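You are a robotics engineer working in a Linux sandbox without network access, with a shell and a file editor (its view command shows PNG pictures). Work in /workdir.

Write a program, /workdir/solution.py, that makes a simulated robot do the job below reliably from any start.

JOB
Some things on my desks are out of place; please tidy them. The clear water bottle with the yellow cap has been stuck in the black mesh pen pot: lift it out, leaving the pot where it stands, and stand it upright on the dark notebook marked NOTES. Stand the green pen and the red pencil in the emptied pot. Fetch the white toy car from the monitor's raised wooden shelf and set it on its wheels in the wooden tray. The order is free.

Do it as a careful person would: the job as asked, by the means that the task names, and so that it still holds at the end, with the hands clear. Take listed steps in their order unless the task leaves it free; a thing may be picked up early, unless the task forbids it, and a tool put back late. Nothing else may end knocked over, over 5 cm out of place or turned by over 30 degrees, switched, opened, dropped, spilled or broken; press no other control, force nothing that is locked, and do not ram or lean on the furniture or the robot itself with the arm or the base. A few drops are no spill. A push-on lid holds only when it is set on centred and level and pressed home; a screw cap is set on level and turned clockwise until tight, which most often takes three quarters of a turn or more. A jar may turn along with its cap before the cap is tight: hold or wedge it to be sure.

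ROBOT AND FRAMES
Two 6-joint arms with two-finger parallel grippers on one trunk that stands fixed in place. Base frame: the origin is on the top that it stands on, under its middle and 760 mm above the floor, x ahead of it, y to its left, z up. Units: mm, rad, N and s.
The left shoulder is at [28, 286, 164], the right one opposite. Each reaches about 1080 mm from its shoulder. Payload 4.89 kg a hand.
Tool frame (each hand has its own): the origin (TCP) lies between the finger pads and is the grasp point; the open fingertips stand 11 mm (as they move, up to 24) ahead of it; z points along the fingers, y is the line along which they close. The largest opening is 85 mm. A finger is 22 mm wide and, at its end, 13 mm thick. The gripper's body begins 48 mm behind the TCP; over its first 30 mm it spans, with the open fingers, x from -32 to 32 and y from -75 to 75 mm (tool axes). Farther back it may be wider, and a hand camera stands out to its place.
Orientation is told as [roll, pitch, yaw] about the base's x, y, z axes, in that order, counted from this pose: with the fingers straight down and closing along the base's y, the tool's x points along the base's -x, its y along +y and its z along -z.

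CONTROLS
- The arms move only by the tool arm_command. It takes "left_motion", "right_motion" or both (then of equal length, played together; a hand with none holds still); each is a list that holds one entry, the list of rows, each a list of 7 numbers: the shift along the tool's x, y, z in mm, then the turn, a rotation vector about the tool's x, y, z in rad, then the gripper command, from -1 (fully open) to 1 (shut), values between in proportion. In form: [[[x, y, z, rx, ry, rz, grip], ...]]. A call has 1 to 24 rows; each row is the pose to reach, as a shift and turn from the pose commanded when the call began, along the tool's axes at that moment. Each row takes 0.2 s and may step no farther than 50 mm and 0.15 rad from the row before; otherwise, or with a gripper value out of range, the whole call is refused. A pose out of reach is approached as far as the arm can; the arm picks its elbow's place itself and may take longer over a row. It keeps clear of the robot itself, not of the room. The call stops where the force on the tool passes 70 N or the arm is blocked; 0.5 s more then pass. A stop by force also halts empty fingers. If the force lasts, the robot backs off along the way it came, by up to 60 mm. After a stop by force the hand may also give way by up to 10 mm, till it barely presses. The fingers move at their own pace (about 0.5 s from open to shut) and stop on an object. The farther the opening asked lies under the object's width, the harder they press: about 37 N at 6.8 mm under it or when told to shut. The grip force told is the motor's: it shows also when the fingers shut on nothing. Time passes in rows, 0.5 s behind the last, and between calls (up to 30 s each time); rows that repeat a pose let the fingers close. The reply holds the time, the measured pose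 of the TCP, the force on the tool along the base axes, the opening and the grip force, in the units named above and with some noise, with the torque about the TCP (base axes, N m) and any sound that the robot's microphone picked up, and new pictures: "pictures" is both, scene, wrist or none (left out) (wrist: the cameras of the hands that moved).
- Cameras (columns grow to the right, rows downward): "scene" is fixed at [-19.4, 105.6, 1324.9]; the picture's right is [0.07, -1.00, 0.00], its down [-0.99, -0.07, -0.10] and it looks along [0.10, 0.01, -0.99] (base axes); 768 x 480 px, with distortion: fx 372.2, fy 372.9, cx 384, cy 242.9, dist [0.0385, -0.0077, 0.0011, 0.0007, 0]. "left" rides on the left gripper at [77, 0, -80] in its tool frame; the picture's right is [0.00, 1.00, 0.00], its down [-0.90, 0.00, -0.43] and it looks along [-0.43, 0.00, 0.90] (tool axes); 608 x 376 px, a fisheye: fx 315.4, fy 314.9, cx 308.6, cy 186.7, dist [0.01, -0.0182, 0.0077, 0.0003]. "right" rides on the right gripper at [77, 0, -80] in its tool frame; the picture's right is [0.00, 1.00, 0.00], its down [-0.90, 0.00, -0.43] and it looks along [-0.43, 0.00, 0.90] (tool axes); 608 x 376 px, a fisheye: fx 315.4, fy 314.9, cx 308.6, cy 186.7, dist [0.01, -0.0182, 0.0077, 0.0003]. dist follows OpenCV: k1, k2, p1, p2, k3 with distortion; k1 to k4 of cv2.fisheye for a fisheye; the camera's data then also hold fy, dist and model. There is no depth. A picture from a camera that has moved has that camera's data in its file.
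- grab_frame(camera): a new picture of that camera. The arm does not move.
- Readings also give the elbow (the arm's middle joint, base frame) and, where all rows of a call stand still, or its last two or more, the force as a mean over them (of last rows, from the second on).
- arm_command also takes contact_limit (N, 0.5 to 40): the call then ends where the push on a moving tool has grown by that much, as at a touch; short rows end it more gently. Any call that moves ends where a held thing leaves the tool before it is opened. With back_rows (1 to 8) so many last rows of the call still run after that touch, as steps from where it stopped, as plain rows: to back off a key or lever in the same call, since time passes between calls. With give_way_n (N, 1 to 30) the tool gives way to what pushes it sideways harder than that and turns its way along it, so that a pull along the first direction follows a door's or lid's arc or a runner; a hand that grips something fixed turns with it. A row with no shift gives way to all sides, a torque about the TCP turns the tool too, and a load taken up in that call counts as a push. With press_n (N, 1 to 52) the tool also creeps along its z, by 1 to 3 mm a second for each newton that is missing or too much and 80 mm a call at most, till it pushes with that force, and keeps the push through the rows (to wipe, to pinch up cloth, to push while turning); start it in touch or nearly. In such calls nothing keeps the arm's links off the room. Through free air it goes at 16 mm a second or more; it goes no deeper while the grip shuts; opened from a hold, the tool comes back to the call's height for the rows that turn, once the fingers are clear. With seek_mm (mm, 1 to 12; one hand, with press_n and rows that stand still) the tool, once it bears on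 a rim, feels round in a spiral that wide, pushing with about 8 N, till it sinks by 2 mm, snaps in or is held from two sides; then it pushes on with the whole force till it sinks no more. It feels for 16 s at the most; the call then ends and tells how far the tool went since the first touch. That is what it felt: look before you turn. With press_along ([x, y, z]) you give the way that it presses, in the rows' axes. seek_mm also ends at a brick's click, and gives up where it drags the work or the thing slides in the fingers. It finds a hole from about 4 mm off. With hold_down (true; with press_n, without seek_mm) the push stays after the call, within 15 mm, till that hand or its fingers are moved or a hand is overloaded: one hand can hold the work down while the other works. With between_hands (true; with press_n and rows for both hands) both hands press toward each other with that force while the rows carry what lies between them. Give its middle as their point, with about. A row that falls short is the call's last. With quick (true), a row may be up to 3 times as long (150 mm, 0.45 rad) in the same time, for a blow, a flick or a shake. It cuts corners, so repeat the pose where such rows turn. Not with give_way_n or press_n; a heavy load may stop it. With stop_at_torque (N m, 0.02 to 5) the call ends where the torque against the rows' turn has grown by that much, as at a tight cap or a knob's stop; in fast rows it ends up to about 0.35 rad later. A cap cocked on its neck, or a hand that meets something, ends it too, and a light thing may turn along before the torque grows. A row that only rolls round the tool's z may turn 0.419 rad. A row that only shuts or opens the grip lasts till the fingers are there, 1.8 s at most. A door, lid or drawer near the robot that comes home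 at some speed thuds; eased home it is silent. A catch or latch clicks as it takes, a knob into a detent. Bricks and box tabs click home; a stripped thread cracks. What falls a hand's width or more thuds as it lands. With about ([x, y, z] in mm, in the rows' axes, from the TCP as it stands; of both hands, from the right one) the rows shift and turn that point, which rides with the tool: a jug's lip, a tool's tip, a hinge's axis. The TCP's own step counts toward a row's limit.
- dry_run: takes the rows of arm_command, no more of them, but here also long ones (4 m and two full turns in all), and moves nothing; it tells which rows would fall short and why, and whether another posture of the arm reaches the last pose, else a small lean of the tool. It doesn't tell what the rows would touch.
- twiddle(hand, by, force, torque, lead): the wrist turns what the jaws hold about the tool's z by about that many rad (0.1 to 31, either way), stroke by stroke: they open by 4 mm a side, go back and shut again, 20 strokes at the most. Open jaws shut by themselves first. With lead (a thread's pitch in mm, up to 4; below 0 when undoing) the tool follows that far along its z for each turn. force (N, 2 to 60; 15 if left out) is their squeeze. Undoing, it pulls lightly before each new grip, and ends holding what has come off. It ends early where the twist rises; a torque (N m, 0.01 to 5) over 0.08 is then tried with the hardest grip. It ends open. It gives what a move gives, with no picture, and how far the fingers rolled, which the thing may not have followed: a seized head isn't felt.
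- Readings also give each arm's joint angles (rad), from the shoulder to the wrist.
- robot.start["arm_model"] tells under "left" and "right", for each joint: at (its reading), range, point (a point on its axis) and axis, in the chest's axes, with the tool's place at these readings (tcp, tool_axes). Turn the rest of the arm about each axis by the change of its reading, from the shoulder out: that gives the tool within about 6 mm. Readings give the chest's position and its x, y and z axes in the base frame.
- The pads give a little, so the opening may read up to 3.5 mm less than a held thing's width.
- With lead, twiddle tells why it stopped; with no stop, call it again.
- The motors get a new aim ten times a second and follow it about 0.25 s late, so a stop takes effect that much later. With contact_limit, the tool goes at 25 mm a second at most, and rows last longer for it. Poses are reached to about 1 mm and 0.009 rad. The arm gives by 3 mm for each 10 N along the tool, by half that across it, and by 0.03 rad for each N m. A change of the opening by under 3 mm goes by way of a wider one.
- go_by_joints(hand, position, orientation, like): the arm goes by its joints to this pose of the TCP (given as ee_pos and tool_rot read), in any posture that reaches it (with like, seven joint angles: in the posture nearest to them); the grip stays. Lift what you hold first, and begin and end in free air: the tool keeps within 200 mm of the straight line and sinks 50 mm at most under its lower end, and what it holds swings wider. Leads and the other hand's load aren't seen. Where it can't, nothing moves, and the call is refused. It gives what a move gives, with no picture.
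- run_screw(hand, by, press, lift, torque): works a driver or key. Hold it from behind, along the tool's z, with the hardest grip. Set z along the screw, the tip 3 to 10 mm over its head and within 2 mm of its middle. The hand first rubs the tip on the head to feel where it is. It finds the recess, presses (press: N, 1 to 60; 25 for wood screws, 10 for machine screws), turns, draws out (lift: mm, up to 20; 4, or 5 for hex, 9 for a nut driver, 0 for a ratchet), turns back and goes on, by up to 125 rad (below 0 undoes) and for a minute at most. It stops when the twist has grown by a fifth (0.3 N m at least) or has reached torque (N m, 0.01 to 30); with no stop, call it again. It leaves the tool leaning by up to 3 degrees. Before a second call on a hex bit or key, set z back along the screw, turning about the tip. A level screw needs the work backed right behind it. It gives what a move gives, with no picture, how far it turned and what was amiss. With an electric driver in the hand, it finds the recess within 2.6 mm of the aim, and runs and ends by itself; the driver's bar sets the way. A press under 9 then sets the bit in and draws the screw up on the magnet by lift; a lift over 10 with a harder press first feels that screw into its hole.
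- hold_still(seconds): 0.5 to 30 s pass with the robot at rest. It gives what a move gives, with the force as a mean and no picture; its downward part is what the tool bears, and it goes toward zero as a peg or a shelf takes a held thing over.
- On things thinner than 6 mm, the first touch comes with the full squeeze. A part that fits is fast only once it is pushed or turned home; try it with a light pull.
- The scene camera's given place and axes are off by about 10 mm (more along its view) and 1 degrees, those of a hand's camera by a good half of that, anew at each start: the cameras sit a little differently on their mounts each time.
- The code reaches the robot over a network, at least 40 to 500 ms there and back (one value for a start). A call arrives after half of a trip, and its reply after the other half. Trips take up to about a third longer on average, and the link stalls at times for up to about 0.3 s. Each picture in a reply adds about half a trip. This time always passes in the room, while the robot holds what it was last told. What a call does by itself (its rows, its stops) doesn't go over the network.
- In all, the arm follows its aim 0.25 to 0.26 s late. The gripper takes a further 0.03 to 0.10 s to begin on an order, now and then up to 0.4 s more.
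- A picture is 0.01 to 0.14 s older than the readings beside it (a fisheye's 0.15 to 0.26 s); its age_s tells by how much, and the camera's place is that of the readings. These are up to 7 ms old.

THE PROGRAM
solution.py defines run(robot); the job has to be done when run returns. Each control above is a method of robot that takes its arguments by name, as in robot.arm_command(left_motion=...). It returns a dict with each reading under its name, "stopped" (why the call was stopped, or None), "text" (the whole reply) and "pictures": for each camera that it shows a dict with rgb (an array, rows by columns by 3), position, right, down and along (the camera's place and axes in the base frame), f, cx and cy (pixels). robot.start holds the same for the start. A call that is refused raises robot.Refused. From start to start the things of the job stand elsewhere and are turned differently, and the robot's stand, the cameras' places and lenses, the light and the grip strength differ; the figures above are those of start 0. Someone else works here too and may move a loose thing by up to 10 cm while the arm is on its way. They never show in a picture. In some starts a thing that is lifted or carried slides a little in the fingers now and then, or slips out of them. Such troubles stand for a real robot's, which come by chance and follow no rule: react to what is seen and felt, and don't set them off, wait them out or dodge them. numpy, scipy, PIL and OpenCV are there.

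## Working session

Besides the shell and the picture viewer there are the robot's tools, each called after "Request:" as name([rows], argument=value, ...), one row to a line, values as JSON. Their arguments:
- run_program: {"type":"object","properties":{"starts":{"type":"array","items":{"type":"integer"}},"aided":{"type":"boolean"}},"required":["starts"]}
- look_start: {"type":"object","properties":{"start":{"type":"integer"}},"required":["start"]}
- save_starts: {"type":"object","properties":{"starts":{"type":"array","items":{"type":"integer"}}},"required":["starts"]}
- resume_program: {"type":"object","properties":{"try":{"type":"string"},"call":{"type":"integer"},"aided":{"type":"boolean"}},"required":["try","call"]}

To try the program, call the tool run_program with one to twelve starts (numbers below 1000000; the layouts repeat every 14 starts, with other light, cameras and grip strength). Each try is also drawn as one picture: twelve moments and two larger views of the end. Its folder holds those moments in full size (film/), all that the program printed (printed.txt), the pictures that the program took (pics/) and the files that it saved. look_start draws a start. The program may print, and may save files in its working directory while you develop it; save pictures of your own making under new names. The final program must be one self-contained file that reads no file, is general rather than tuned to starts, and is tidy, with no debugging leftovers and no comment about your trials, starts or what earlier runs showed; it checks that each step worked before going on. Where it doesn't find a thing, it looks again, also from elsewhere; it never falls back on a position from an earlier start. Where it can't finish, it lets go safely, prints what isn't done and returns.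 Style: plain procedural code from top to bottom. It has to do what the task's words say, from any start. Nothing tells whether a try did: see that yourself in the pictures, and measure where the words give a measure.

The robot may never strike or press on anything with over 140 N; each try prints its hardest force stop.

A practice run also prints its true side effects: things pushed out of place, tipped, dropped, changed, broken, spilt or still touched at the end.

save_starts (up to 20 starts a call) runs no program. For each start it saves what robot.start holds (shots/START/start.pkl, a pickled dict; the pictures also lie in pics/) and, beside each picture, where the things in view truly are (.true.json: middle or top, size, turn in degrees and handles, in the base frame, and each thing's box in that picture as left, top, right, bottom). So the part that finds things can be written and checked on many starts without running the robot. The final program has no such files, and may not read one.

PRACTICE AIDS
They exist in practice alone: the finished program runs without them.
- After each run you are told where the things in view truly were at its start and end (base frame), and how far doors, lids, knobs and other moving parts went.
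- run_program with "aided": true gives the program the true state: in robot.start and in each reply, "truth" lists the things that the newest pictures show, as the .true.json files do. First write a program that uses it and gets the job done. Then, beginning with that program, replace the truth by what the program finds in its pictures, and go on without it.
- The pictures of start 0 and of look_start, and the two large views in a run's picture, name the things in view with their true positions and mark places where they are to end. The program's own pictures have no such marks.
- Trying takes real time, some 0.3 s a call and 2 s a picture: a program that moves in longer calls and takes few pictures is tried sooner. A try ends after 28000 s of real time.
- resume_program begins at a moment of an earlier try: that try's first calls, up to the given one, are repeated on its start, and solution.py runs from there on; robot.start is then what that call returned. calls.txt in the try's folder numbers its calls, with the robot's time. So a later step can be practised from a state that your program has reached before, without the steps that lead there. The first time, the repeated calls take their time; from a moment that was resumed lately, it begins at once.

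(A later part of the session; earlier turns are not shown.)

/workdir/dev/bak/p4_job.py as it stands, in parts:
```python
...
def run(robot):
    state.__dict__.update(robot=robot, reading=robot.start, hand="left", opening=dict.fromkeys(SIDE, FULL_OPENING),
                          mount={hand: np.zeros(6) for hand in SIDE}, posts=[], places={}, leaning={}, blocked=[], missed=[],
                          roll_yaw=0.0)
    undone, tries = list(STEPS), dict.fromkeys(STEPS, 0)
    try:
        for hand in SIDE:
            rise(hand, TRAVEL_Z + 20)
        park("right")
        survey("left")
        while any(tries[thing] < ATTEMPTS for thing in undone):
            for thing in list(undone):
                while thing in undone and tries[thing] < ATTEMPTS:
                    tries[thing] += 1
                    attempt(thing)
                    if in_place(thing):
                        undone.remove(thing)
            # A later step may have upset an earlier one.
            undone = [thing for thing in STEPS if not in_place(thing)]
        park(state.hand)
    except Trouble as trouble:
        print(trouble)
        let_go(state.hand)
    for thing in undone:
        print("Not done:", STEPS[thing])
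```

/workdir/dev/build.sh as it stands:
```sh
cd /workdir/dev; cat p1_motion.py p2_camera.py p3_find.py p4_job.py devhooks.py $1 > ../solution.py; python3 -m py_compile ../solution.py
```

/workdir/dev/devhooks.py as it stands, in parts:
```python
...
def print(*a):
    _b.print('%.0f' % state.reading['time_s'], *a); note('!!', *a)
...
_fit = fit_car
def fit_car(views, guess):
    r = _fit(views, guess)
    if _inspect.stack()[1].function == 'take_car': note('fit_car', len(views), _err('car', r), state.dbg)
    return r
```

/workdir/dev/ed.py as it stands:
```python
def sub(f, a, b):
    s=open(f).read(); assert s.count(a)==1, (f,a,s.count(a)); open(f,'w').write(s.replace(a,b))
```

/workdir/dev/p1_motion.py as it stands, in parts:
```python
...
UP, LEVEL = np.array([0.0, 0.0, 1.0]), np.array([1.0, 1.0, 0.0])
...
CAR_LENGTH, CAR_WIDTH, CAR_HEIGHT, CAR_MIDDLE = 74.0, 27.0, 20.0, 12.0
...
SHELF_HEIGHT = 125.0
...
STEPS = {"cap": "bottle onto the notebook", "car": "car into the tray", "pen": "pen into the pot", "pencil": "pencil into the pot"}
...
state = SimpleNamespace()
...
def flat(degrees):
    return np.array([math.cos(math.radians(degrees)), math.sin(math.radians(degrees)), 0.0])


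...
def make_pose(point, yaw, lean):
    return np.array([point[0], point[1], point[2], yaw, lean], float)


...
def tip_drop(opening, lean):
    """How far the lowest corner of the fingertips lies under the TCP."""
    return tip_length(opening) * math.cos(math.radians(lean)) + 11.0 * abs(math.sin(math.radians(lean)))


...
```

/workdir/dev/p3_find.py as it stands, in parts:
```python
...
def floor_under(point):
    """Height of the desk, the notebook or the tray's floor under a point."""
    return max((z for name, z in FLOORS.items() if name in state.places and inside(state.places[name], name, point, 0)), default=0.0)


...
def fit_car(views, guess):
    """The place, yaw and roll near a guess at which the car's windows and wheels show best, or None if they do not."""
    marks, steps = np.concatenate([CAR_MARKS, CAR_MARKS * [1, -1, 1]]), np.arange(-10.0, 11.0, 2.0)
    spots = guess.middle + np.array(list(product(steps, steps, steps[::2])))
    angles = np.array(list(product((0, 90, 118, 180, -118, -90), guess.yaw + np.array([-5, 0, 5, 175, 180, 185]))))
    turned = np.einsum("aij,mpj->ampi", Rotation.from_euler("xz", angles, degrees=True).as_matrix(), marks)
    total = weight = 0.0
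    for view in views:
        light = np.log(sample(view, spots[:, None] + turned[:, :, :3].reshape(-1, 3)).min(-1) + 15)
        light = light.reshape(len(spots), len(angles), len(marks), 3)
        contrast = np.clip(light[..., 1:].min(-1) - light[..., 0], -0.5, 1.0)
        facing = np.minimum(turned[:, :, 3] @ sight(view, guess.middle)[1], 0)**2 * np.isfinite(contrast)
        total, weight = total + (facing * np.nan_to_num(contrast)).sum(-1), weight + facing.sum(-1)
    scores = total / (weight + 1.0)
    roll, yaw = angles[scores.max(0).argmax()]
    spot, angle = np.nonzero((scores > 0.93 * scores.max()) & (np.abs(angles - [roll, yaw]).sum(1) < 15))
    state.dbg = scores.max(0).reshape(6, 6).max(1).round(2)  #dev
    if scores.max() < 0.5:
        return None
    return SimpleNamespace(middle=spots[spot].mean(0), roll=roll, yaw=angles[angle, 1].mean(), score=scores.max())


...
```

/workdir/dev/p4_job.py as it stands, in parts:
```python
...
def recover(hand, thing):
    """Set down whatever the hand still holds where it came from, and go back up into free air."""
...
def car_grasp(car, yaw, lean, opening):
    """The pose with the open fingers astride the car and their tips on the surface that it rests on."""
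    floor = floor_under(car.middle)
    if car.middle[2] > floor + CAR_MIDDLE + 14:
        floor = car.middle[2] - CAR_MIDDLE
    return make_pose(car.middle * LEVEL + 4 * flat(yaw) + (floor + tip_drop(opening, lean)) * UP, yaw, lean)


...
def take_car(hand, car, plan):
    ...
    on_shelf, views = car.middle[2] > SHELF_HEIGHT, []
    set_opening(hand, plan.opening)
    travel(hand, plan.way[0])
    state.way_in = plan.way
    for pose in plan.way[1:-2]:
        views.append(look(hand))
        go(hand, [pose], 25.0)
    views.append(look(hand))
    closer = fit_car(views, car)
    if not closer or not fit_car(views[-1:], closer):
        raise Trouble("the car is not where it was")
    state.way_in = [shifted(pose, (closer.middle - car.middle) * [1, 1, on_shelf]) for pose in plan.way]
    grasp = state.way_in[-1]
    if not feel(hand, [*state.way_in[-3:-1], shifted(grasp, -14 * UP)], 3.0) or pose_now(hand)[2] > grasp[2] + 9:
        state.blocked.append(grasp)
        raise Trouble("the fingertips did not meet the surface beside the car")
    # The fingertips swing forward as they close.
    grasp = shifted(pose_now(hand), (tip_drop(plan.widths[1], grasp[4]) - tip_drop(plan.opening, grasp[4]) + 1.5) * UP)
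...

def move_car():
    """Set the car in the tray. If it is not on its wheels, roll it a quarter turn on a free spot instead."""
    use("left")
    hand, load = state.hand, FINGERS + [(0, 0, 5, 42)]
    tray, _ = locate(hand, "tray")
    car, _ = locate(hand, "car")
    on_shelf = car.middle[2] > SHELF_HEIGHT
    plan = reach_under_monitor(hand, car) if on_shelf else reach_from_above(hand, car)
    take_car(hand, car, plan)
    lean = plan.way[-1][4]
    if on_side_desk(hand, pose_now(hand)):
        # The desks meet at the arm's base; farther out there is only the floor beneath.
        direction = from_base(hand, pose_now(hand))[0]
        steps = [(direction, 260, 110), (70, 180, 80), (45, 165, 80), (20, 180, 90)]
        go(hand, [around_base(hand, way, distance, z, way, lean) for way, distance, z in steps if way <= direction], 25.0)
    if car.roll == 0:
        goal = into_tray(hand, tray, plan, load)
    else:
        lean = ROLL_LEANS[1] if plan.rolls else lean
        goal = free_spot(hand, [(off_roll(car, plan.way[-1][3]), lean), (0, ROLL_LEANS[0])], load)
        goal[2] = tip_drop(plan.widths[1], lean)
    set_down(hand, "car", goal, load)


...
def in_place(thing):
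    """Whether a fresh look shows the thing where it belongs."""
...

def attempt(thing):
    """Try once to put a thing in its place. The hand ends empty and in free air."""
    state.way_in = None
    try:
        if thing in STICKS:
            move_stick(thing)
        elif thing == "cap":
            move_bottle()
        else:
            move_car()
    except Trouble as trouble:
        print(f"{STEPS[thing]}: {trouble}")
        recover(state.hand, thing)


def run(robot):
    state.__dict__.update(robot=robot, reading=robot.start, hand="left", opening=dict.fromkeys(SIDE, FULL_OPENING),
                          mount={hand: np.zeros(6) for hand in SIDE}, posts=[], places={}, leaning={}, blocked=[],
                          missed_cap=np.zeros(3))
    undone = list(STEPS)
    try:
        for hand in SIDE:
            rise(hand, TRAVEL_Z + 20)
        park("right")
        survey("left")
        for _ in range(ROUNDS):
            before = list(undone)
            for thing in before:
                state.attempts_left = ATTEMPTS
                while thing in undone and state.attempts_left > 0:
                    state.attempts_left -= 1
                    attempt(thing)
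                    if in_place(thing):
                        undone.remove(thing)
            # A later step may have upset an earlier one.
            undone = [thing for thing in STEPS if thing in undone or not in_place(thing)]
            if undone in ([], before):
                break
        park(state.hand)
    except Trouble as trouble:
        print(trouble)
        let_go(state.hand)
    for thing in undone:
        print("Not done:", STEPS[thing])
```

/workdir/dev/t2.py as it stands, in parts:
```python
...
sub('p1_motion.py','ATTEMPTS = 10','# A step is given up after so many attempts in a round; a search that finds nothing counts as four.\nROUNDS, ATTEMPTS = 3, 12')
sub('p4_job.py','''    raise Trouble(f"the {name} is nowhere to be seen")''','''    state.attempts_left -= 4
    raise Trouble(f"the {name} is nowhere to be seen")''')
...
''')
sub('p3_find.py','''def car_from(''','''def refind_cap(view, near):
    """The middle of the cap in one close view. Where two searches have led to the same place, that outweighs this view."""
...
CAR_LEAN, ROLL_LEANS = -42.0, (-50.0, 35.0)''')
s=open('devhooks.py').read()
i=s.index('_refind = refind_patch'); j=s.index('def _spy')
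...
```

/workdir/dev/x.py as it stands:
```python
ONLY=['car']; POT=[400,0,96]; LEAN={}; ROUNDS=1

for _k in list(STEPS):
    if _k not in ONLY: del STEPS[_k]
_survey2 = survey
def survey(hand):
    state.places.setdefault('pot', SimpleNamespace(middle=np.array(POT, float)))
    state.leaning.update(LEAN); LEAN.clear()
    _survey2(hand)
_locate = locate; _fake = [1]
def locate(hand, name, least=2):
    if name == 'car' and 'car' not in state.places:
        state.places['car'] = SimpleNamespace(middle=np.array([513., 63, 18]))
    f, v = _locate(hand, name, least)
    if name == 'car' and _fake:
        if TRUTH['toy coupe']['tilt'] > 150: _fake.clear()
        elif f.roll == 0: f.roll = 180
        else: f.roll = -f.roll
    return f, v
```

View /workdir/dev/v.png

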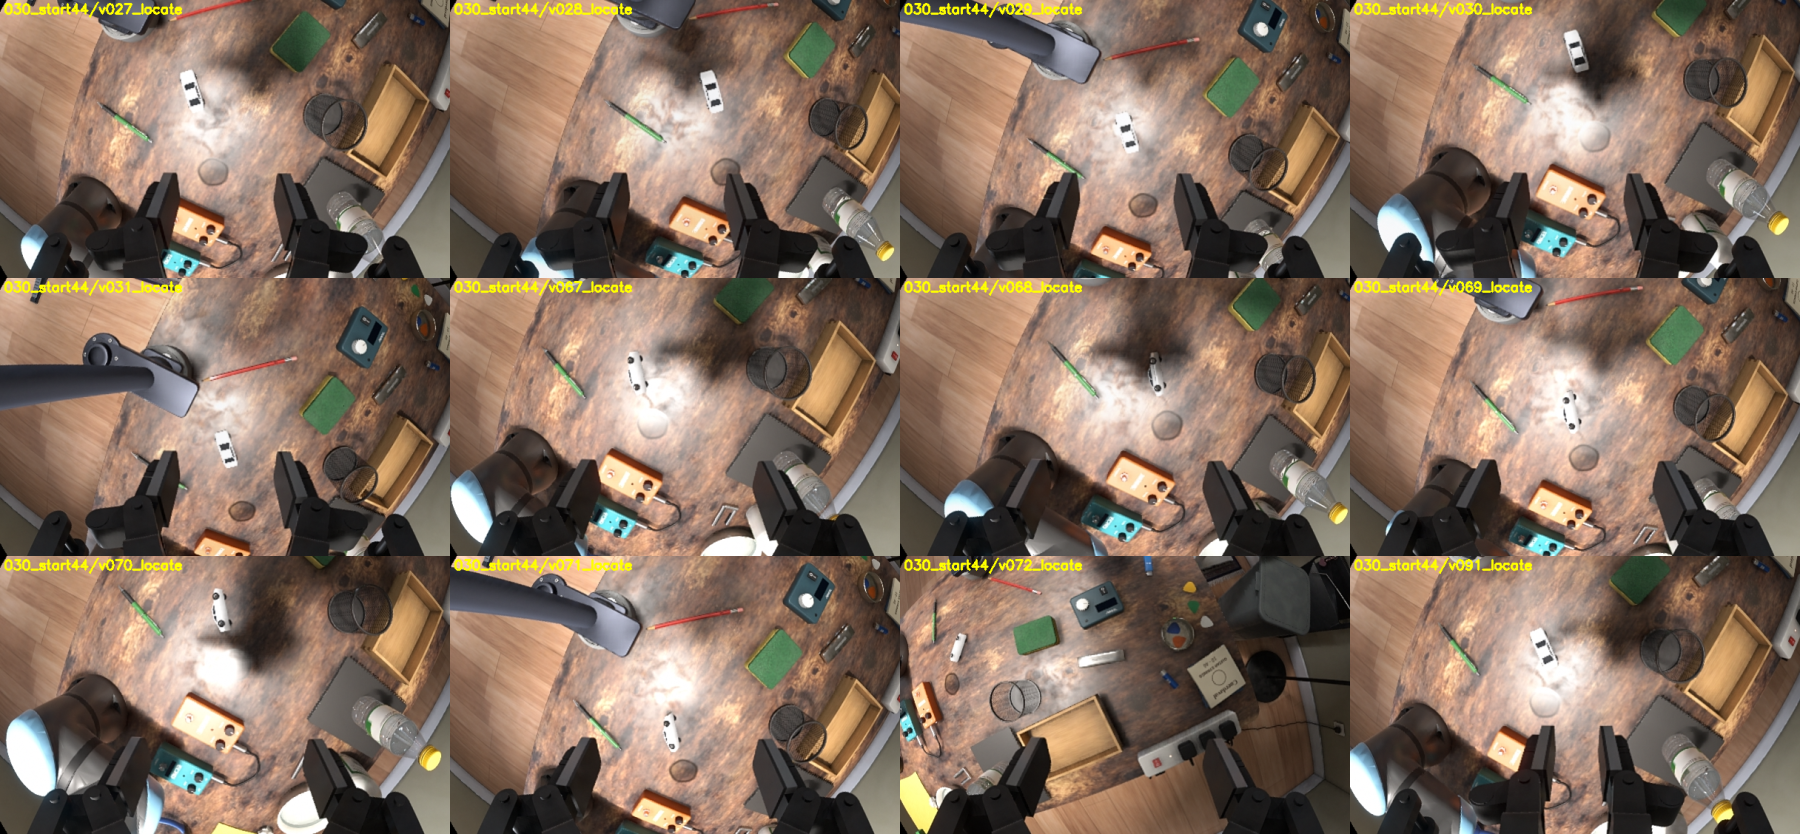

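```bash
cd /workdir/dev; cat > /tmp/e.py <<'E'
import sys; sys.path.insert(0,'/workdir/dev')
from ed import sub
sub('p3_find.py','''def fit_car(views, guess):
''','''def fit_car(views, guess, heights=(-10, -6, -2, 2, 6, 10)):
''')
sub('p3_find.py','product(steps, steps, steps[::2])','product(steps, steps, heights)')
sub('p4_job.py','''    floor = floor_under(car.middle)
    if car.middle[2] > floor + CAR_MIDDLE + 14:
        floor = car.middle[2] - CAR_MIDDLE
    return make_pose(car.middle * LEVEL + 4 * flat(yaw) + (floor + tip_drop(opening, lean)) * UP, yaw, lean)
''','''    return make_pose(car.middle + 4 * flat(yaw) + (tip_drop(opening, lean) - CAR_MIDDLE) * UP, yaw, lean)
''')
sub('p4_job.py','''    closer = fit_car(views, car)
''','''    # Views from straight above one another do not tell the height.
    closer = fit_car(views, car) if on_shelf else fit_car(views, car, [-1])
''')
sub('p4_job.py','''    on_shelf = car.middle[2] > SHELF_HEIGHT
    plan =''','''    if car.middle[2] < floor_under(car.middle) + CAR_MIDDLE + 14:
        car.middle[2] = floor_under(car.middle) + CAR_MIDDLE
    on_shelf = car.middle[2] > SHELF_HEIGHT
    plan =''')
sub('p4_job.py','''    """Try once to put a thing in its place. The hand ends empty and in free air."""''','''    """Try once to put a thing in its place and tell whether that went smoothly. The hand ends empty and in free air."""''')
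sub('p4_job.py','''            move_car()
    except Trouble as trouble:
        print(f"{STEPS[thing]}: {trouble}")
        recover(state.hand, thing)
''','''            move_car()
    except Trouble as trouble:
        print(f"{STEPS[thing]}: {trouble}")
        recover(state.hand, thing)
        return False
    return True
''')
sub('p4_job.py','''                    attempt(thing)
                    if in_place(thing):
''','''                    # A car that has fallen into the tray is taken up again and set down properly.
                    if (attempt(thing) or thing != "car") and in_place(thing):
''')
sub('p4_job.py','''[thing for thing in STEPS if thing in undone or not in_place(thing)]''','''[thing for thing in STEPS if not in_place(thing)]''')
sub('devhooks.py','''def fit_car(views, guess):
    r = _fit(views, guess)''','''def fit_car(views, *a):
    r = _fit(views, *a)''')
E
python3 /tmp/e.py; cd ../runs; for r in 022_start45 022_start51 022_start52; do echo $r; grep -n "!!\|find car\|set_opening" $r/log.txt | cut -c1-140 | head -24; done
```

```text
022_start45
7:59 73.2 find car [13, 15, 17] [-52.6 952.4 163.2] err [ 0.4  5.4 -3.8] yaw 4 (4.0) up True 
12:74 121.7 set_opening 60 60.8 [390.3 -62.7 335.8 -36.8  -9.9]
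14:80 131.4 set_opening 0 31.4 [400.   -0.1 224.5  13.6  -0.3]
17:87 144.5 set_opening 70 70.5 [ 438.7 -157.6  233.8   13.5   -0.1]
22:107 177.5 find car [29, 30] [-53.  951.8 163.4] err [-0.   4.8 -3.6] yaw 4 (4.0) up True 
23:108 179.5 set_opening 80.0 80.1 [ 31.1 759.8 403.8  94.8  10.1]
25:117 191.8 find car [29, 30, 31, 32, 33] [-51.8 947.4 162.4] err [ 1.2  0.4 -4.6] yaw 4 (4.0) up True 
26:117 191.8 refind car 33 [-51.8 947.4 162.4] err [ 1.2  0.4 -4.6] yaw 4 (4.0) up True
28:120 201.9 set_opening 0 27.3 [-57.3 946.2 182.4 212.1 -41.7]
31:132 230.9 set_opening 55 54.9 [529.9  64.7  34.4   0.2 -41.6]
32:139 241.5 find car [35, 36] [523.8  65.2  14.3] err [ 0.8  0.2 -3.7] yaw 180 (180.0) up True 
37:153 266.8 set_opening 36 36.0 [ 112.2 -267.8  318.5  -69.4  -10.1]
39:159 279.6 set_opening 0 9.2 [ 195.6 -190.8   27.9   34.2  -35. ]
45:172 304.8 set_opening 30 30.3 [401.3   0.5 121.  -29.9  40.2]
51:196 344.2 set_opening 36 36.3 [120.  -24.3 320.1 -57.   -9.9]
53:202 357.2 set_opening 0 7.5 [164.6  52.8  27.4  65.6 -25. ]
59:215 382.9 set_opening 30 29.8 [403.2  10.6 116.1 -29.3  53.1]
65:240 421.0 find car [62, 63] [523.6  65.3  15.2] err [ 0.6  0.3 -2.8] yaw 179 (180.0) up True 
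022_start51
7:59 69.4 find car [13, 15, 17] [-55.2 951.5 162.6] err [-2.2  4.5 -4.4] yaw 5 (4.0) up True 
12:74 116.7 set_opening 60 60.4 [388.8 -64.8 338.4 -36.8 -10. ]
14:80 126.4 set_opening 0 31.5 [397.6   1.1 225.2  12.8  -0.2]
17:87 139.1 set_opening 70 70.3 [ 435.5 -159.1  234.3   12.8   -0. ]
21:107 171.0 find car [29, 30] None 
22:110 174.5 find car [29, 30, 31] [-54.3 953.8 161.2] err [-1.3  6.8 -5.8] yaw 7 (4.0) up True 
23:111 176.6 set_opening 80.0 80.6 [-79.1 718.9 399.2  95.1  15.1]
25:121 189.6 find car [29, 30, 31, 32, 33, 34] [-53.3 946.3 163. ] err [-0.3 -0.7 -4. ] yaw 4 (4.0) up True 
26:121 189.6 refind car 34 [-53.3 946.3 163. ] err [-0.3 -0.7 -4. ] yaw 4 (4.0) up True
28:125 200.3 set_opening 0 26.9 [-57.3 943.8 181.9 212.3 -42.3]
31:137 228.6 set_opening 55 55.7 [530.6  63.5  36.6   0.  -42.1]
32:144 238.6 find car [36, 37] [523.7  64.3  15.8] err [-0.3  0.3 -2.2] yaw 174 (174.0) up True 
37:158 261.1 set_opening 36 36.3 [138.9 -51.2 319.1 -64.2 -10.1]
39:164 274.8 set_opening 0 9.4 [ 95.   72.8  26.6  91.7 -15. ]
45:178 301.5 set_opening 30 30.5 [396.1   1.2 111.2 -29.7  60.9]
51:202 341.4 set_opening 36 36.4 [ 258.3 -220.6  320.7  -56.1   -9.7]
53:208 355.3 set_opening 0 7.5 [ 283.3 -134.5   26.2  105.2  -35.2]
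59:222 382.3 set_opening 30 30.0 [391.7  -9.8 120.4 -29.5  42.3]
64:244 416.0 find car [62, 63] [523.8  64.1  14.5] err [-0.2  0.1 -3.5] yaw 174 (174.0) up True 
022_start52
7:59 68.7 find car [13, 15, 17] [-53.1 949.2 162.9] err [-0.1  2.2 -4.1] yaw 4 (4.0) up True 
12:74 118.2 set_opening 60 60.1 [385.9 -66.1 335.8 -36.5 -10. ]
14:80 128.4 set_opening 0 31.7 [399.7  -1.5 224.2  11.6  -0. ]
17:87 141.4 set_opening 70 70.1 [ 438.  -161.3  233.3   11.6    0.1]
22:107 173.3 find car [29, 30] [-53.1 950.1 162.9] err [-0.1  3.1 -4.1] yaw 5 (4.0) up True 
23:108 175.4 set_opening 80.0 79.9 [ 28.1 759.3 399.7  95.2  10.1]
25:117 187.3 find car [29, 30, 31, 32, 33] [-52.1 945.5 162. ] err [ 0.9 -1.5 -5. ] yaw 4 (4.0) up True 
26:117 187.3 refind car 33 [-52.1 945.5 162. ] err [ 0.9 -1.5 -5. ] yaw 4 (4.0) up True
28:120 197.8 set_opening 0 27.1 [-55.6 942.9 182.3 212.  -41.7]
31:132 225.9 set_opening 55 55.6 [529.8  60.8  43.1   0.1 -41.3]
32:139 235.9 find car [35, 36] [527.7  59.6  15.3] err [-0.3 -1.4 -2.7] yaw 179 (179.0) up True 
37:153 258.9 set_opening 36 36.4 [ 145.5 -117.2  320.   -66.8  -10. ]
39:158 268.2 set_opening 0 12.5 [126.8 -64.2  26.7 -64.7 -35.3]
45:171 292.4 set_opening 30 30.1 [399.5   0.3 122.7 -59.9  41.1]
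51:195 332.5 set_opening 36 36.3 [ 213.9 -192.5  320.9  -58.3   -9.7]
53:200 342.2 set_opening 0 6.8 [ 249.5 -151.5   27.5  -86.8  -35.3]
58:213 365.5 set_opening 30 29.9 [389.1  -7.1 112.6 -59.8  41. ]
63:235 400.0 find car [61, 62] [527.8  59.3  14.6] err [-0.2 -1.7 -3.4] yaw 177 (179.0) up True 
```

```bash
cd /workdir/dev; sh build.sh x.py
```

```text
(no output)
```

Request:
resume_program(try="022_start45", call=139, aided=true)

```text
start 45: the program ran to its end; ended at 1052 s after 342 calls; force stops 0; side effects: none; picture: runs/031_start45/film.png
truly, at the start (base frame, mm): water bottle middle [400.0, 0.0, 111.0], turned 0.0 degrees; notebook middle [440.0, -160.0, 7.0], turned -88.0 degrees; pen middle [162.0, -219.0, 5.0], turned 34.0 degrees; pen pot top [400.0, 0.0, 4.0], turned 0.0 degrees; pencil middle [154.0, 33.0, 4.0], turned 66.0 degrees; toy coupe middle [-53.0, 947.0, 167.0], turned 4.0 degrees; wooden tray top [530.0, 60.0, 6.0], turned 90.0 degrees; spray bottle trigger middle [563.0, -270.0, 225.0], turned to -0.0 degrees (shut 0.0, open 20.0); spray bottle middle [600.0, -270.0, 135.0], turned 0.0 degrees; lid middle [400.0, 0.0, 214.0], turned 0.0 degrees; water dish middle [590.0, -400.0, 20.0], turned 0.0 degrees; power strip switch middle [652.0, 215.0, 40.0], turned to 12.0 degrees (shut -12.0, open 12.0); wooden tray middle [530.0, 60.0, 23.0], turned 90.0 degrees; crumpled paper ball middle [549.0, -520.0, 16.0]; capo jaw middle [526.0, -310.0, 6.0], turned to -0.0 degrees (shut 0.0, open 25.0); guitar capo middle [512.0, -312.0, 6.0], turned 100.0 degrees
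truly, at the end (base frame, mm): water bottle middle [438.0, -158.0, 120.0], turned 0.0 degrees; notebook middle [440.0, -160.0, 7.0], turned -88.0 degrees; pen middle [162.0, -219.0, 5.0], turned 34.0 degrees; pen pot top [400.0, 0.0, 4.0], turned 0.0 degrees; pencil middle [154.0, 33.0, 4.0], turned 66.0 degrees; toy coupe middle [526.0, 67.0, 18.0], turned 135.0 degrees; wooden tray top [530.0, 60.0, 6.0], turned 90.0 degrees; studio speaker middle [97.0, 1036.0, 247.0], turned -17.0 degrees
truly, parts that move: spray bottle trigger turns from 0 (shut) to 20 (open) degrees: -0 at the start, -0 to -0 on the way, -0 at the end; power strip switch turns from -12 (shut) to 12 (open) degrees: 12 at the start, 12 to 12 on the way, 12 at the end; capo jaw turns from 0 (shut) to 25 (open) degrees: -0 at the start, -0 to -0 on the way, -0 at the end; tempo dial turns from 0 (shut) to 270 (open) degrees: 67.5 at the start, 67.5 to 67.5 on the way, 67.5 at the end; metronome switch turns from -12 (shut) to 12 (open) degrees: -12 at the start, -12 to -12 on the way, -12 at the end; drive gain knob turns from 0 (shut) to 270 (open) degrees: 135 at the start, 135 to 135 on the way, 135 at the end; drive tone knob turns from 0 (shut) to 270 (open) degrees: 135 at the start, 135 to 135 on the way, 135 at the end; monitor screen turns from 0 (shut) to 15 (open) degrees: -0 at the start, -0.1 to -0 on the way, -0.1 at the end
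```

```bash
cd /workdir/runs/031_start45; cut -c1-150 log.txt | grep -v "find tray\|None\|stop stopped"
```

```text
64 309.8 calibrate (np.int64(1307), np.float64(0.5516039093530768)) [ 0.005 -0.001 -0.002 -3.217 -3.068  7.144]
64 309.8 find cap 1-11 [ 438.8 -157.5  218.3] err [ 0.8  0.5 -4.7] 
64 309.8 find notebook 1-11 [ 439.9 -159.1   13. ] err [-0.1  0.9  6. ] yaw 3 (-88.0) 0.82
64 309.8 find pen 1-11 [ 160. -218.    5.] err [-2.  1.  0.] (9.0, 51.0) 
64 309.8 find pencil 1-11 [153.2  32.2   4. ] err [-0.8 -0.8  0. ] (24.0, 13.0) 
64 309.8 survey 2734
77 361.8 find car 23-24 [527.3  65.9  17.9] err [ 1.3  0.9 -0.1] yaw 178 (179.0) roll 0.0 (tilt 0) 0.86 
78 361.8 reach_from_above [531.  66.  29.  -2. -25.] 55.0 False -64
79 366.6 set_opening 55.0 55.1 [513.3  -7.3 317.8 -25.1  -9.9]
85 373.6 fit_car 2 [527.3  65.9  17. ] err [ 1.3  0.9 -1. ] yaw 178 (179.0) roll 0.0 (tilt 0) 0.84 [0.84 0.35 0.36 0.39 0.36 0.4 ]
85 373.6 fit_car 1 [535.1  66.5  15.1] err [ 9.1  1.5 -2.9] yaw 358 (179.0) roll 0.0 (tilt 0) 0.83 [0.83 0.48 0.53 0.74 0.47 0.45]
88 381.4 set_opening 0 27.0 [531.8  65.9  33.3  -2.6 -24.8]
91 384.0 free_spot [210. -80.  20. -45. -25.]
96 402.3 set_opening 55.0 54.6 [210.4 -79.9  27.3 -44.9 -25.1]
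115 438.5 find car 27-32 [206.9 -75.5  12.1] err [0.9 0.5 0.1] yaw 135 (135.0) roll 0.0 (tilt 0) 0.81 
139 499.0 find car 35-40 [206.3 -76.   11.5] err [ 0.3 -0.  -0.5] yaw 134 (135.0) roll 0.0 (tilt 0) 0.83 
140 499.0 reach_from_above [ 203.  -79.   15. -136.  -50.] 85.0 True 49
141 515.4 set_opening 85.0 84.7 [486.3 220.3 401.1 -25.  -20.3]
147 525.4 fit_car 2 [207.3 -76.   11. ] err [ 1.3 -0.  -1. ] yaw 134 (135.0) roll 0.0 (tilt 0) 0.79 [0.79 0.39 0.32 0.45 0.32 0.48]
147 525.4 fit_car 1 [212.5 -80.8   4.7] err [ 6.5 -4.8 -7.3] yaw 317 (135.0) roll 0.0 (tilt 0) 0.81 [0.81 0.52 0.43 0.8  0.47 0.51]
150 533.1 set_opening 0 74.1 [ 204.4  -76.3   19.9 -135.9  -50. ]
153 535.7 free_spot [210. -80.  20. -90.  35.]
158 552.0 set_opening 102.1 85.1 [209.5 -79.6  20.5 -89.8  35.4]
174 584.5 find car 43-47 [208.4 -66.4   7.4] err [-0.6  0.6 -1.6] yaw 179 (178.0) roll 180.0 (tilt 180) 0.78 
195 642.6 find car 50-54 [209.7 -66.6   6.4] err [ 0.7  0.4 -2.6] yaw 358 (178.0) roll 180.0 (tilt 180) 0.79 
196 642.6 reach_from_above [210. -63.  15.  88. -50.] 85.0 True 49
197 657.6 set_opening 85.0 85.1 [143.   36.8 318.5 -57.4  -9.8]
204 669.0 fit_car 2 [211.7 -66.6  11. ] err [2.7 0.4 2. ] yaw 358 (178.0) roll 180.0 (tilt 180) 0.86 [0.24 0.6  0.33 0.86 0.3  0.57]
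204 669.0 fit_car 1 [210.9 -65.4  14.6] err [1.9 1.6 5.6] yaw 358 (178.0) roll 180.0 (tilt 180) 0.80 [0.27 0.53 0.37 0.8  0.4  0.53]
207 676.7 set_opening 0 73.9 [215.5 -61.8  19.6  87.2 -50. ]
210 679.3 free_spot [210. -80.  20.  45.  35.]
215 694.5 set_opening 101.9 85.3 [211.4 -79.2  25.5  45.1  34.9]
231 732.7 find car 57-61 [223.4 -62.6  16.6] err [2.4 5.4 4.6] yaw 137 (137.0) roll 90.0 (tilt 119) 0.87 
249 774.7 find car 64-67 [224.2 -63.5  16.6] err [3.2 4.5 4.6] yaw 317 (137.0) roll -90.0 (tilt 119) 0.85 
250 774.7 reach_from_above [227. -61.  15.  47. -50.] 85.0 True 49
251 786.5 set_opening 85.0 85.3 [ 280.3 -144.1  320.7  -56.   -10. ]
257 795.9 fit_car 2 [224.4 -63.2  11. ] err [ 3.4  4.8 -1. ] yaw 318 (137.0) roll -90.0 (tilt 119) 0.85 [0.46 0.84 0.77 0.44 0.77 0.85]
257 795.9 fit_car 1 [224.8 -63.1  13. ] err [3.8 4.9 1. ] yaw 318 (137.0) roll -90.0 (tilt 119) 0.74 [0.56 0.73 0.65 0.45 0.68 0.74]
260 803.7 set_opening 0 74.1 [225.6 -61.7  20.1  47.1 -50. ]
263 806.3 free_spot [210. -80.  20.  45.  35.]
268 821.8 set_opening 102.1 85.1 [209.4 -79.6  25.8  45.   35.2]
284 865.3 find car 70-74 [214.4 -79.3  10.7] err [ 1.4  0.7 -1.3] yaw 127 (128.0) roll 0.0 (tilt 0) 0.84 
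308 955.1 find car 77-82 [213.8 -79.2  12.4] err [0.8 0.8 0.4] yaw 128 (128.0) roll 0.0 (tilt 0) 0.82 
309 955.1 reach_from_above [216. -82.  22. -52. -42.] 55.0 False 22
310 982.4 set_opening 55.0 55.1 [484.3 220.5 394.9 -24.9 -20. ]
316 991.1 fit_car 2 [214.7 -79.5  11. ] err [ 1.7  0.5 -1. ] yaw 128 (128.0) roll 0.0 (tilt 0) 0.87 [0.87 0.48 0.32 0.4  0.34 0.46]
316 991.1 fit_car 1 [215.5 -79.7   9.3] err [ 2.5  0.3 -2.7] yaw 128 (128.0) roll 0.0 (tilt 0) 0.82 [0.82 0.55 0.42 0.79 0.39 0.52]
319 999.5 set_opening 0 26.9 [216.8 -84.3  26.7 -51.3 -42. ]
327 1019.4 set_opening 54.9 54.7 [529.8  63.2  33.5 -44.9 -41.8]
334 1029.9 find car 85-86 [526.8  67.1  15.6] err [ 0.8  0.1 -2.4] yaw 135 (135.0) roll 0.0 (tilt 0) 0.84 
340 1039.6 find car 87-88 [526.7  67.   15.6] err [ 0.7 -0.  -2.4] yaw 134 (135.0) roll 0.0 (tilt 0) 0.86 
```

```bash
cd /workdir/dev; cp p*.py bak/; sh build.sh
```

```text
(no output)
```

Request:
run_program(starts=[100,101,102,103,104,105], aided=true)

```text
start 100: the program ran to its end; ended at 451 s after 293 calls; force stops 0; side effects: none; picture: runs/032_start100/film.png
truly, at the start (base frame, mm): water bottle middle [400.0, 0.0, 111.0], turned 0.0 degrees; notebook middle [550.0, -141.0, 7.0], turned -89.0 degrees; pen middle [69.0, -188.0, 5.0], turned 172.0 degrees; pen pot top [400.0, 0.0, 4.0], turned 0.0 degrees; pencil middle [133.0, 77.0, 4.0], turned -138.0 degrees; toy coupe middle [-53.0, 947.0, 167.0], turned 4.0 degrees; wooden tray top [530.0, 60.0, 6.0], turned 90.0 degrees; spray bottle trigger middle [563.0, -270.0, 225.0], turned to -0.0 degrees (shut 0.0, open 20.0); spray bottle middle [600.0, -270.0, 135.0], turned 0.0 degrees; lid middle [400.0, 0.0, 214.0], turned 0.0 degrees; power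 strip switch middle [652.0, 215.0, 40.0], turned to 12.0 degrees (shut -12.0, open 12.0); capo jaw middle [526.0, -310.0, 6.0], turned to -0.0 degrees (shut 0.0, open 25.0); guitar capo middle [512.0, -312.0, 6.0], turned 100.0 degrees; wooden tray middle [530.0, 60.0, 23.0], turned 90.0 degrees; harmonica middle [400.0, 200.0, 11.0], turned -105.0 degrees; water dish middle [590.0, -400.0, 20.0], turned 0.0 degrees
truly, at the end (base frame, mm): water bottle middle [546.0, -142.0, 120.0], turned 0.0 degrees; notebook middle [550.0, -141.0, 7.0], turned -89.0 degrees; pen middle [404.0, -4.0, 62.0], turned 154.0 degrees; pen pot top [400.0, 0.0, 4.0], turned 0.0 degrees; pencil middle [417.0, 0.0, 76.0], turned 151.0 degrees; toy coupe middle [520.0, 64.0, 18.0], turned 178.0 degrees; wooden tray top [530.0, 60.0, 6.0], turned 90.0 degrees; studio speaker middle [97.0, 1036.0, 247.0], turned -17.0 degrees
truly, parts that move: spray bottle trigger turns from 0 (shut) to 20 (open) degrees: -0 at the start, -0 to -0 on the way, -0 at the end; power strip switch turns from -12 (shut) to 12 (open) degrees: 12 at the start, 12 to 12 on the way, 12 at the end; capo jaw turns from 0 (shut) to 25 (open) degrees: -0 at the start, -0 to -0 on the way, -0 at the end; drive gain knob turns from 0 (shut) to 270 (open) degrees: 135 at the start, 135 to 135 on the way, 135 at the end; tempo dial turns from 0 (shut) to 270 (open) degrees: 67.5 at the start, 67.5 to 67.5 on the way, 67.5 at the end; metronome switch turns from -12 (shut) to 12 (open) degrees: -12 at the start, -12 to -12 on the way, -12 at the end; drive pedal footswitch slides from 0 (shut) to 2 (open) mm: -0 at the start, -0 to -0 on the way, -0 at the end; drive tone knob turns from 0 (shut) to 270 (open) degrees: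 135 at the start, 135 to 135 on the way, 135 at the end

start 101: the program ran to its end; ended at 413 s after 263 calls; force stops 0; side effects: none; picture: runs/032_start101/film.png
truly, at the start (base frame, mm): water bottle middle [400.0, 0.0, 111.0], turned 0.0 degrees; notebook middle [440.0, -160.0, 7.0], turned -88.0 degrees; pen middle [162.0, -219.0, 5.0], turned 34.0 degrees; pen pot top [400.0, 0.0, 4.0], turned 0.0 degrees; pencil middle [154.0, 33.0, 4.0], turned 66.0 degrees; toy coupe middle [-53.0, 947.0, 167.0], turned 4.0 degrees; wooden tray top [530.0, 60.0, 6.0], turned 90.0 degrees; spray bottle trigger middle [563.0, -270.0, 225.0], turned to -0.0 degrees (shut 0.0, open 20.0); lid middle [400.0, 0.0, 214.0], turned 0.0 degrees; spray bottle middle [600.0, -270.0, 135.0], turned 0.0 degrees; guitar capo middle [512.0, -312.0, 6.0], turned 100.0 degrees; capo jaw middle [526.0, -310.0, 6.0], turned to -0.0 degrees (shut 0.0, open 25.0); power strip switch middle [652.0, 215.0, 40.0], turned to 12.0 degrees (shut -12.0, open 12.0); patch lead middle [408.0, -375.0, 11.0]; wooden tray middle [530.0, 60.0, 23.0], turned 90.0 degrees; water dish middle [590.0, -400.0, 20.0], turned 0.0 degrees
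truly, at the end (base frame, mm): water bottle middle [440.0, -160.0, 120.0], turned 1.0 degrees; notebook middle [440.0, -160.0, 7.0], turned -88.0 degrees; pen middle [403.0, -5.0, 63.0], turned -31.0 degrees; pen pot top [400.0, 0.0, 4.0], turned 0.0 degrees; pencil middle [417.0, -2.0, 77.0], turned -32.0 degrees; toy coupe middle [519.0, 61.0, 18.0], turned 179.0 degrees; wooden tray top [530.0, 60.0, 6.0], turned 90.0 degrees; monitor power button middle [117.0, 897.0, 356.0], slid to -0.0 (shut 0.0, open 1.0); brightness button middle [78.0, 905.0, 356.0], slid to -0.0 (shut 0.0, open 1.0); studio speaker middle [97.0, 1036.0, 247.0], turned -17.0 degrees
truly, parts that move: spray bottle trigger turns from 0 (shut) to 20 (open) degrees: -0 at the start, -0 to -0 on the way, -0 at the end; capo jaw turns from 0 (shut) to 25 (open) degrees: -0 at the start, -0 to -0 on the way, -0 at the end; power strip switch turns from -12 (shut) to 12 (open) degrees: 12 at the start, 12 to 12 on the way, 12 at the end; drive tone knob turns from 0 (shut) to 270 (open) degrees: 135 at the start, 135 to 135 on the way, 135 at the end; drive gain knob turns from 0 (shut) to 270 (open) degrees: 135 at the start, 135 to 135 on the way, 135 at the end; tempo dial turns from 0 (shut) to 270 (open) degrees: 67.5 at the start, 67.5 to 67.5 on the way, 67.5 at the end; metronome switch turns from -12 (shut) to 12 (open) degrees: -12 at the start, -12 to -12 on the way, -12 at the end; drive pedal footswitch slides from 0 (shut) to 2 (open) mm: -0 at the start, -0 to -0 on the way, -0 at the end

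start 102: the program ran to its end; ended at 476 s after 296 calls; force stops 0; side effects: none; picture: runs/032_start102/film.png
truly, at the start (base frame, mm): water bottle middle [350.0, 50.0, 111.0], turned 0.0 degrees; notebook middle [390.0, -110.0, 7.0], turned -88.0 degrees; pen middle [112.0, 219.0, 5.0], turned -50.0 degrees; pen pot top [350.0, 50.0, 4.0], turned 0.0 degrees; pencil middle [120.0, -111.0, 4.0], turned 132.0 degrees; toy coupe middle [-103.0, 997.0, 167.0], turned 4.0 degrees; wooden tray top [480.0, 110.0, 6.0], turned 90.0 degrees; spray bottle trigger middle [513.0, -220.0, 225.0], turned to -0.0 degrees (shut 0.0, open 20.0); spray bottle middle [550.0, -220.0, 135.0], turned 0.0 degrees; lid middle [350.0, 50.0, 214.0], turned 0.0 degrees; power strip switch middle [602.0, 265.0, 40.0], turned to 12.0 degrees (shut -12.0, open 12.0); guitar string box middle [491.0, 468.0, 12.0], turned -81.0 degrees; bass string box middle [495.0, 468.0, 4.0], turned -90.0 degrees; aa battery middle [451.0, 364.0, 7.0], turned 20.0 degrees; capo jaw middle [476.0, -260.0, 6.0], turned to -0.0 degrees (shut 0.0, open 25.0); guitar capo middle [462.0, -262.0, 6.0], turned 100.0 degrees
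truly, at the end (base frame, mm): water bottle middle [385.0, -110.0, 120.0], turned 1.0 degrees; notebook middle [390.0, -110.0, 7.0], turned -88.0 degrees; pen middle [354.0, 46.0, 63.0], turned -31.0 degrees; pen pot top [350.0, 50.0, 4.0], turned 0.0 degrees; pencil middle [367.0, 50.0, 76.0], turned 149.0 degrees; toy coupe middle [483.0, 111.0, 18.0], turned 135.0 degrees; wooden tray top [480.0, 110.0, 6.0], turned 90.0 degrees
truly, parts that move: spray bottle trigger turns from 0 (shut) to 20 (open) degrees: -0 at the start, -0 to -0 on the way, -0 at the end; power strip switch turns from -12 (shut) to 12 (open) degrees: 12 at the start, 12 to 12 on the way, 12 at the end; capo jaw turns from 0 (shut) to 25 (open) degrees: -0 at the start, -0 to -0 on the way, -0 at the end; drive gain knob turns from 0 (shut) to 270 (open) degrees: 135 at the start, 135 to 135 on the way, 135 at the end; tempo dial turns from 0 (shut) to 270 (open) degrees: 67.5 at the start, 67.5 to 67.5 on the way, 67.5 at the end; drive tone knob turns from 0 (shut) to 270 (open) degrees: 135 at the start, 135 to 135 on the way, 135 at the end; drive pedal footswitch slides from 0 (shut) to 2 (open) mm: -0 at the start, -0 to -0 on the way, -0 at the end; echo time knob turns from 0 (shut) to 270 (open) degrees: 135 at the start, 135 to 135 on the way, 135 at the end
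339 pencil into the pot: the pencil is not where it should be

start 103: the program ran to its end; ended at 427 s after 268 calls; force stops 0; side effects: none; picture: runs/032_start103/film.png
truly, at the start (base frame, mm): water bottle middle [350.0, 0.0, 111.0], turned 0.0 degrees; notebook middle [390.0, -160.0, 7.0], turned -88.0 degrees; pen middle [135.0, 45.0, 5.0], turned -91.0 degrees; pen pot top [350.0, 0.0, 4.0], turned 0.0 degrees; pencil middle [207.0, -116.0, 4.0], turned 82.0 degrees; toy coupe middle [-103.0, 947.0, 167.0], turned 4.0 degrees; wooden tray top [480.0, 60.0, 6.0], turned 90.0 degrees; spray bottle trigger middle [513.0, -270.0, 225.0], turned to -0.0 degrees (shut 0.0, open 20.0); spray bottle middle [550.0, -270.0, 135.0], turned 0.0 degrees; power strip switch middle [602.0, 215.0, 40.0], turned to 12.0 degrees (shut -12.0, open 12.0); lid middle [350.0, 0.0, 214.0], turned 0.0 degrees; wooden tray middle [480.0, 60.0, 23.0], turned 90.0 degrees; water dish middle [540.0, -400.0, 20.0], turned 0.0 degrees; capo jaw middle [476.0, -310.0, 6.0], turned to -0.0 degrees (shut 0.0, open 25.0); guitar capo middle [462.0, -312.0, 6.0], turned 100.0 degrees; aa battery middle [451.0, 314.0, 7.0], turned 20.0 degrees
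truly, at the end (base frame, mm): water bottle middle [390.0, -159.0, 120.0], turned 2.0 degrees; notebook middle [390.0, -160.0, 7.0], turned -88.0 degrees; pen middle [350.0, 7.0, 63.0], turned -125.0 degrees; pen pot top [350.0, 0.0, 4.0], turned 0.0 degrees; pencil middle [368.0, 5.0, 77.0], turned 46.0 degrees; toy coupe middle [479.0, 63.0, 18.0], turned 178.0 degrees; wooden tray top [480.0, 60.0, 6.0], turned 90.0 degrees; studio speaker middle [47.0, 1036.0, 247.0], turned -17.0 degrees
truly, parts that move: spray bottle trigger turns from 0 (shut) to 20 (open) degrees: -0 at the start, -0 to -0 on the way, -0 at the end; power strip switch turns from -12 (shut) to 12 (open) degrees: 12 at the start, 12 to 12 on the way, 12 at the end; capo jaw turns from 0 (shut) to 25 (open) degrees: -0 at the start, -0 to -0 on the way, -0 at the end; drive gain knob turns from 0 (shut) to 270 (open) degrees: 135 at the start, 135 to 135 on the way, 135 at the end; drive pedal footswitch slides from 0 (shut) to 2 (open) mm: -0 at the start, -0 to -0 on the way, -0 at the end; drive tone knob turns from 0 (shut) to 270 (open) degrees: 135 at the start, 135 to 135 on the way, 135 at the end; tempo dial turns from 0 (shut) to 270 (open) degrees: 67.5 at the start, 67.5 to 67.5 on the way, 67.5 at the end; metronome switch turns from -12 (shut) to 12 (open) degrees: -12 at the start, -12 to -12 on the way, -12 at the end

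start 104: the program ran to its end; ended at 510 s after 290 calls; force stops 0; side effects: none; picture: runs/032_start104/film.png
truly, at the start (base frame, mm): water bottle middle [400.0, 0.0, 111.0], turned 0.0 degrees; notebook middle [440.0, -160.0, 7.0], turned -88.0 degrees; pen middle [220.0, -5.0, 5.0], turned 171.0 degrees; pen pot top [400.0, 0.0, 4.0], turned 0.0 degrees; pencil middle [78.0, -143.0, 4.0], turned 137.0 degrees; toy coupe middle [-53.0, 947.0, 167.0], turned 4.0 degrees; wooden tray top [530.0, 60.0, 6.0], turned 90.0 degrees; spray bottle trigger middle [563.0, -270.0, 225.0], turned to -0.0 degrees (shut 0.0, open 20.0); lid middle [400.0, 0.0, 214.0], turned 0.0 degrees; spray bottle middle [600.0, -270.0, 135.0], turned 0.0 degrees; water dish middle [590.0, -400.0, 20.0], turned 0.0 degrees; crumpled paper ball middle [549.0, -520.0, 16.0]; wooden tray middle [530.0, 60.0, 23.0], turned 90.0 degrees; power strip switch middle [652.0, 215.0, 40.0], turned to 12.0 degrees (shut -12.0, open 12.0); capo jaw middle [526.0, -310.0, 6.0], turned to -0.0 degrees (shut 0.0, open 25.0); guitar capo middle [512.0, -312.0, 6.0], turned 100.0 degrees
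truly, at the end (base frame, mm): water bottle middle [438.0, -161.0, 120.0], turned 2.0 degrees; notebook middle [440.0, -160.0, 7.0], turned -88.0 degrees; pen middle [404.0, -4.0, 62.0], turned 155.0 degrees; pen pot top [400.0, 0.0, 4.0], turned 0.0 degrees; pencil middle [416.0, -1.0, 75.0], turned 156.0 degrees; toy coupe middle [533.0, 64.0, 18.0], turned -135.0 degrees; wooden tray top [530.0, 60.0, 6.0], turned 90.0 degrees; microphone middle [320.0, 1090.0, 529.0], turned 0.0 degrees; studio speaker middle [97.0, 1036.0, 247.0], turned -17.0 degrees
truly, parts that move: spray bottle trigger turns from 0 (shut) to 20 (open) degrees: -0 at the start, -0 to -0 on the way, -0 at the end; power strip switch turns from -12 (shut) to 12 (open) degrees: 12 at the start, 12 to 12 on the way, 12 at the end; capo jaw turns from 0 (shut) to 25 (open) degrees: -0 at the start, -0 to -0 on the way, -0 at the end; tempo dial turns from 0 (shut) to 270 (open) degrees: 67.5 at the start, 67.5 to 67.5 on the way, 67.5 at the end; metronome switch turns from -12 (shut) to 12 (open) degrees: -12 at the start, -12 to -12 on the way, -12 at the end; drive gain knob turns from 0 (shut) to 270 (open) degrees: 135 at the start, 135 to 135 on the way, 135 at the end; drive pedal footswitch slides from 0 (shut) to 2 (open) mm: -0 at the start, -0 to -0 on the way, -0 at the end; drive tone knob turns from 0 (shut) to 270 (open) degrees: 135 at the start, 135 to 135 on the way, 135 at the end
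368 pencil into the pot: the fingers are 0 mm apart and do not hold it as they should

start 105: the program ran to its end; ended at 657 s after 327 calls; force stops 0; side effects: none; picture: runs/032_start105/film.png
truly, at the start (base frame, mm): water bottle middle [400.0, 0.0, 111.0], turned 0.0 degrees; notebook middle [440.0, -160.0, 7.0], turned -88.0 degrees; pen middle [101.0, 114.0, 5.0], turned 46.0 degrees; pen pot top [400.0, 0.0, 4.0], turned 0.0 degrees; pencil middle [192.0, -90.0, 4.0], turned -136.0 degrees; toy coupe middle [-53.0, 947.0, 167.0], turned 4.0 degrees; wooden tray top [530.0, 60.0, 6.0], turned 90.0 degrees; spray bottle trigger middle [563.0, -270.0, 225.0], turned to -0.0 degrees (shut 0.0, open 20.0); spray bottle middle [600.0, -270.0, 135.0], turned 0.0 degrees; power strip switch middle [652.0, 215.0, 40.0], turned to 12.0 degrees (shut -12.0, open 12.0); water dish middle [590.0, -400.0, 20.0], turned 0.0 degrees; aa battery middle [501.0, 314.0, 7.0], turned 20.0 degrees; capo jaw middle [526.0, -310.0, 6.0], turned to -0.0 degrees (shut 0.0, open 25.0); lid middle [400.0, 0.0, 214.0], turned 0.0 degrees; guitar capo middle [512.0, -312.0, 6.0], turned 100.0 degrees; wooden tray middle [530.0, 60.0, 23.0], turned 90.0 degrees
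truly, at the end (base frame, mm): water bottle middle [437.0, -160.0, 120.0], turned 2.0 degrees; notebook middle [440.0, -160.0, 7.0], turned -88.0 degrees; pen middle [407.0, 15.0, 64.0], turned 2.0 degrees; pencil middle [401.0, 17.0, 76.0], turned -125.0 degrees; toy coupe middle [535.0, 62.0, 18.0], turned -177.0 degrees; wooden tray top [530.0, 60.0, 6.0], turned 90.0 degrees; microphone middle [320.0, 1090.0, 529.0], turned 0.0 degrees; microphone boom middle [672.0, 1027.0, 504.0], turned to -0.1 degrees (shut 0.0, open 40.0); studio speaker middle [97.0, 1036.0, 247.0], turned -17.0 degrees
truly, parts that move: spray bottle trigger turns from 0 (shut) to 20 (open) degrees: -0 at the start, -0 to -0 on the way, -0 at the end; power strip switch turns from -12 (shut) to 12 (open) degrees: 12 at the start, 12 to 12 on the way, 12 at the end; capo jaw turns from 0 (shut) to 25 (open) degrees: -0 at the start, -0 to -0 on the way, -0 at the end; tempo dial turns from 0 (shut) to 270 (open) degrees: 67.5 at the start, 67.5 to 67.5 on the way, 67.5 at the end; metronome switch turns from -12 (shut) to 12 (open) degrees: -12 at the start, -12 to -12 on the way, -12 at the end; drive gain knob turns from 0 (shut) to 270 (open) degrees: 135 at the start, 135 to 135 on the way, 135 at the end; drive pedal footswitch slides from 0 (shut) to 2 (open) mm: -0 at the start, -0 to -0 on the way, -0 at the end; drive tone knob turns from 0 (shut) to 270 (open) degrees: 135 at the start, 135 to 135 on the way, 135 at the end
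```

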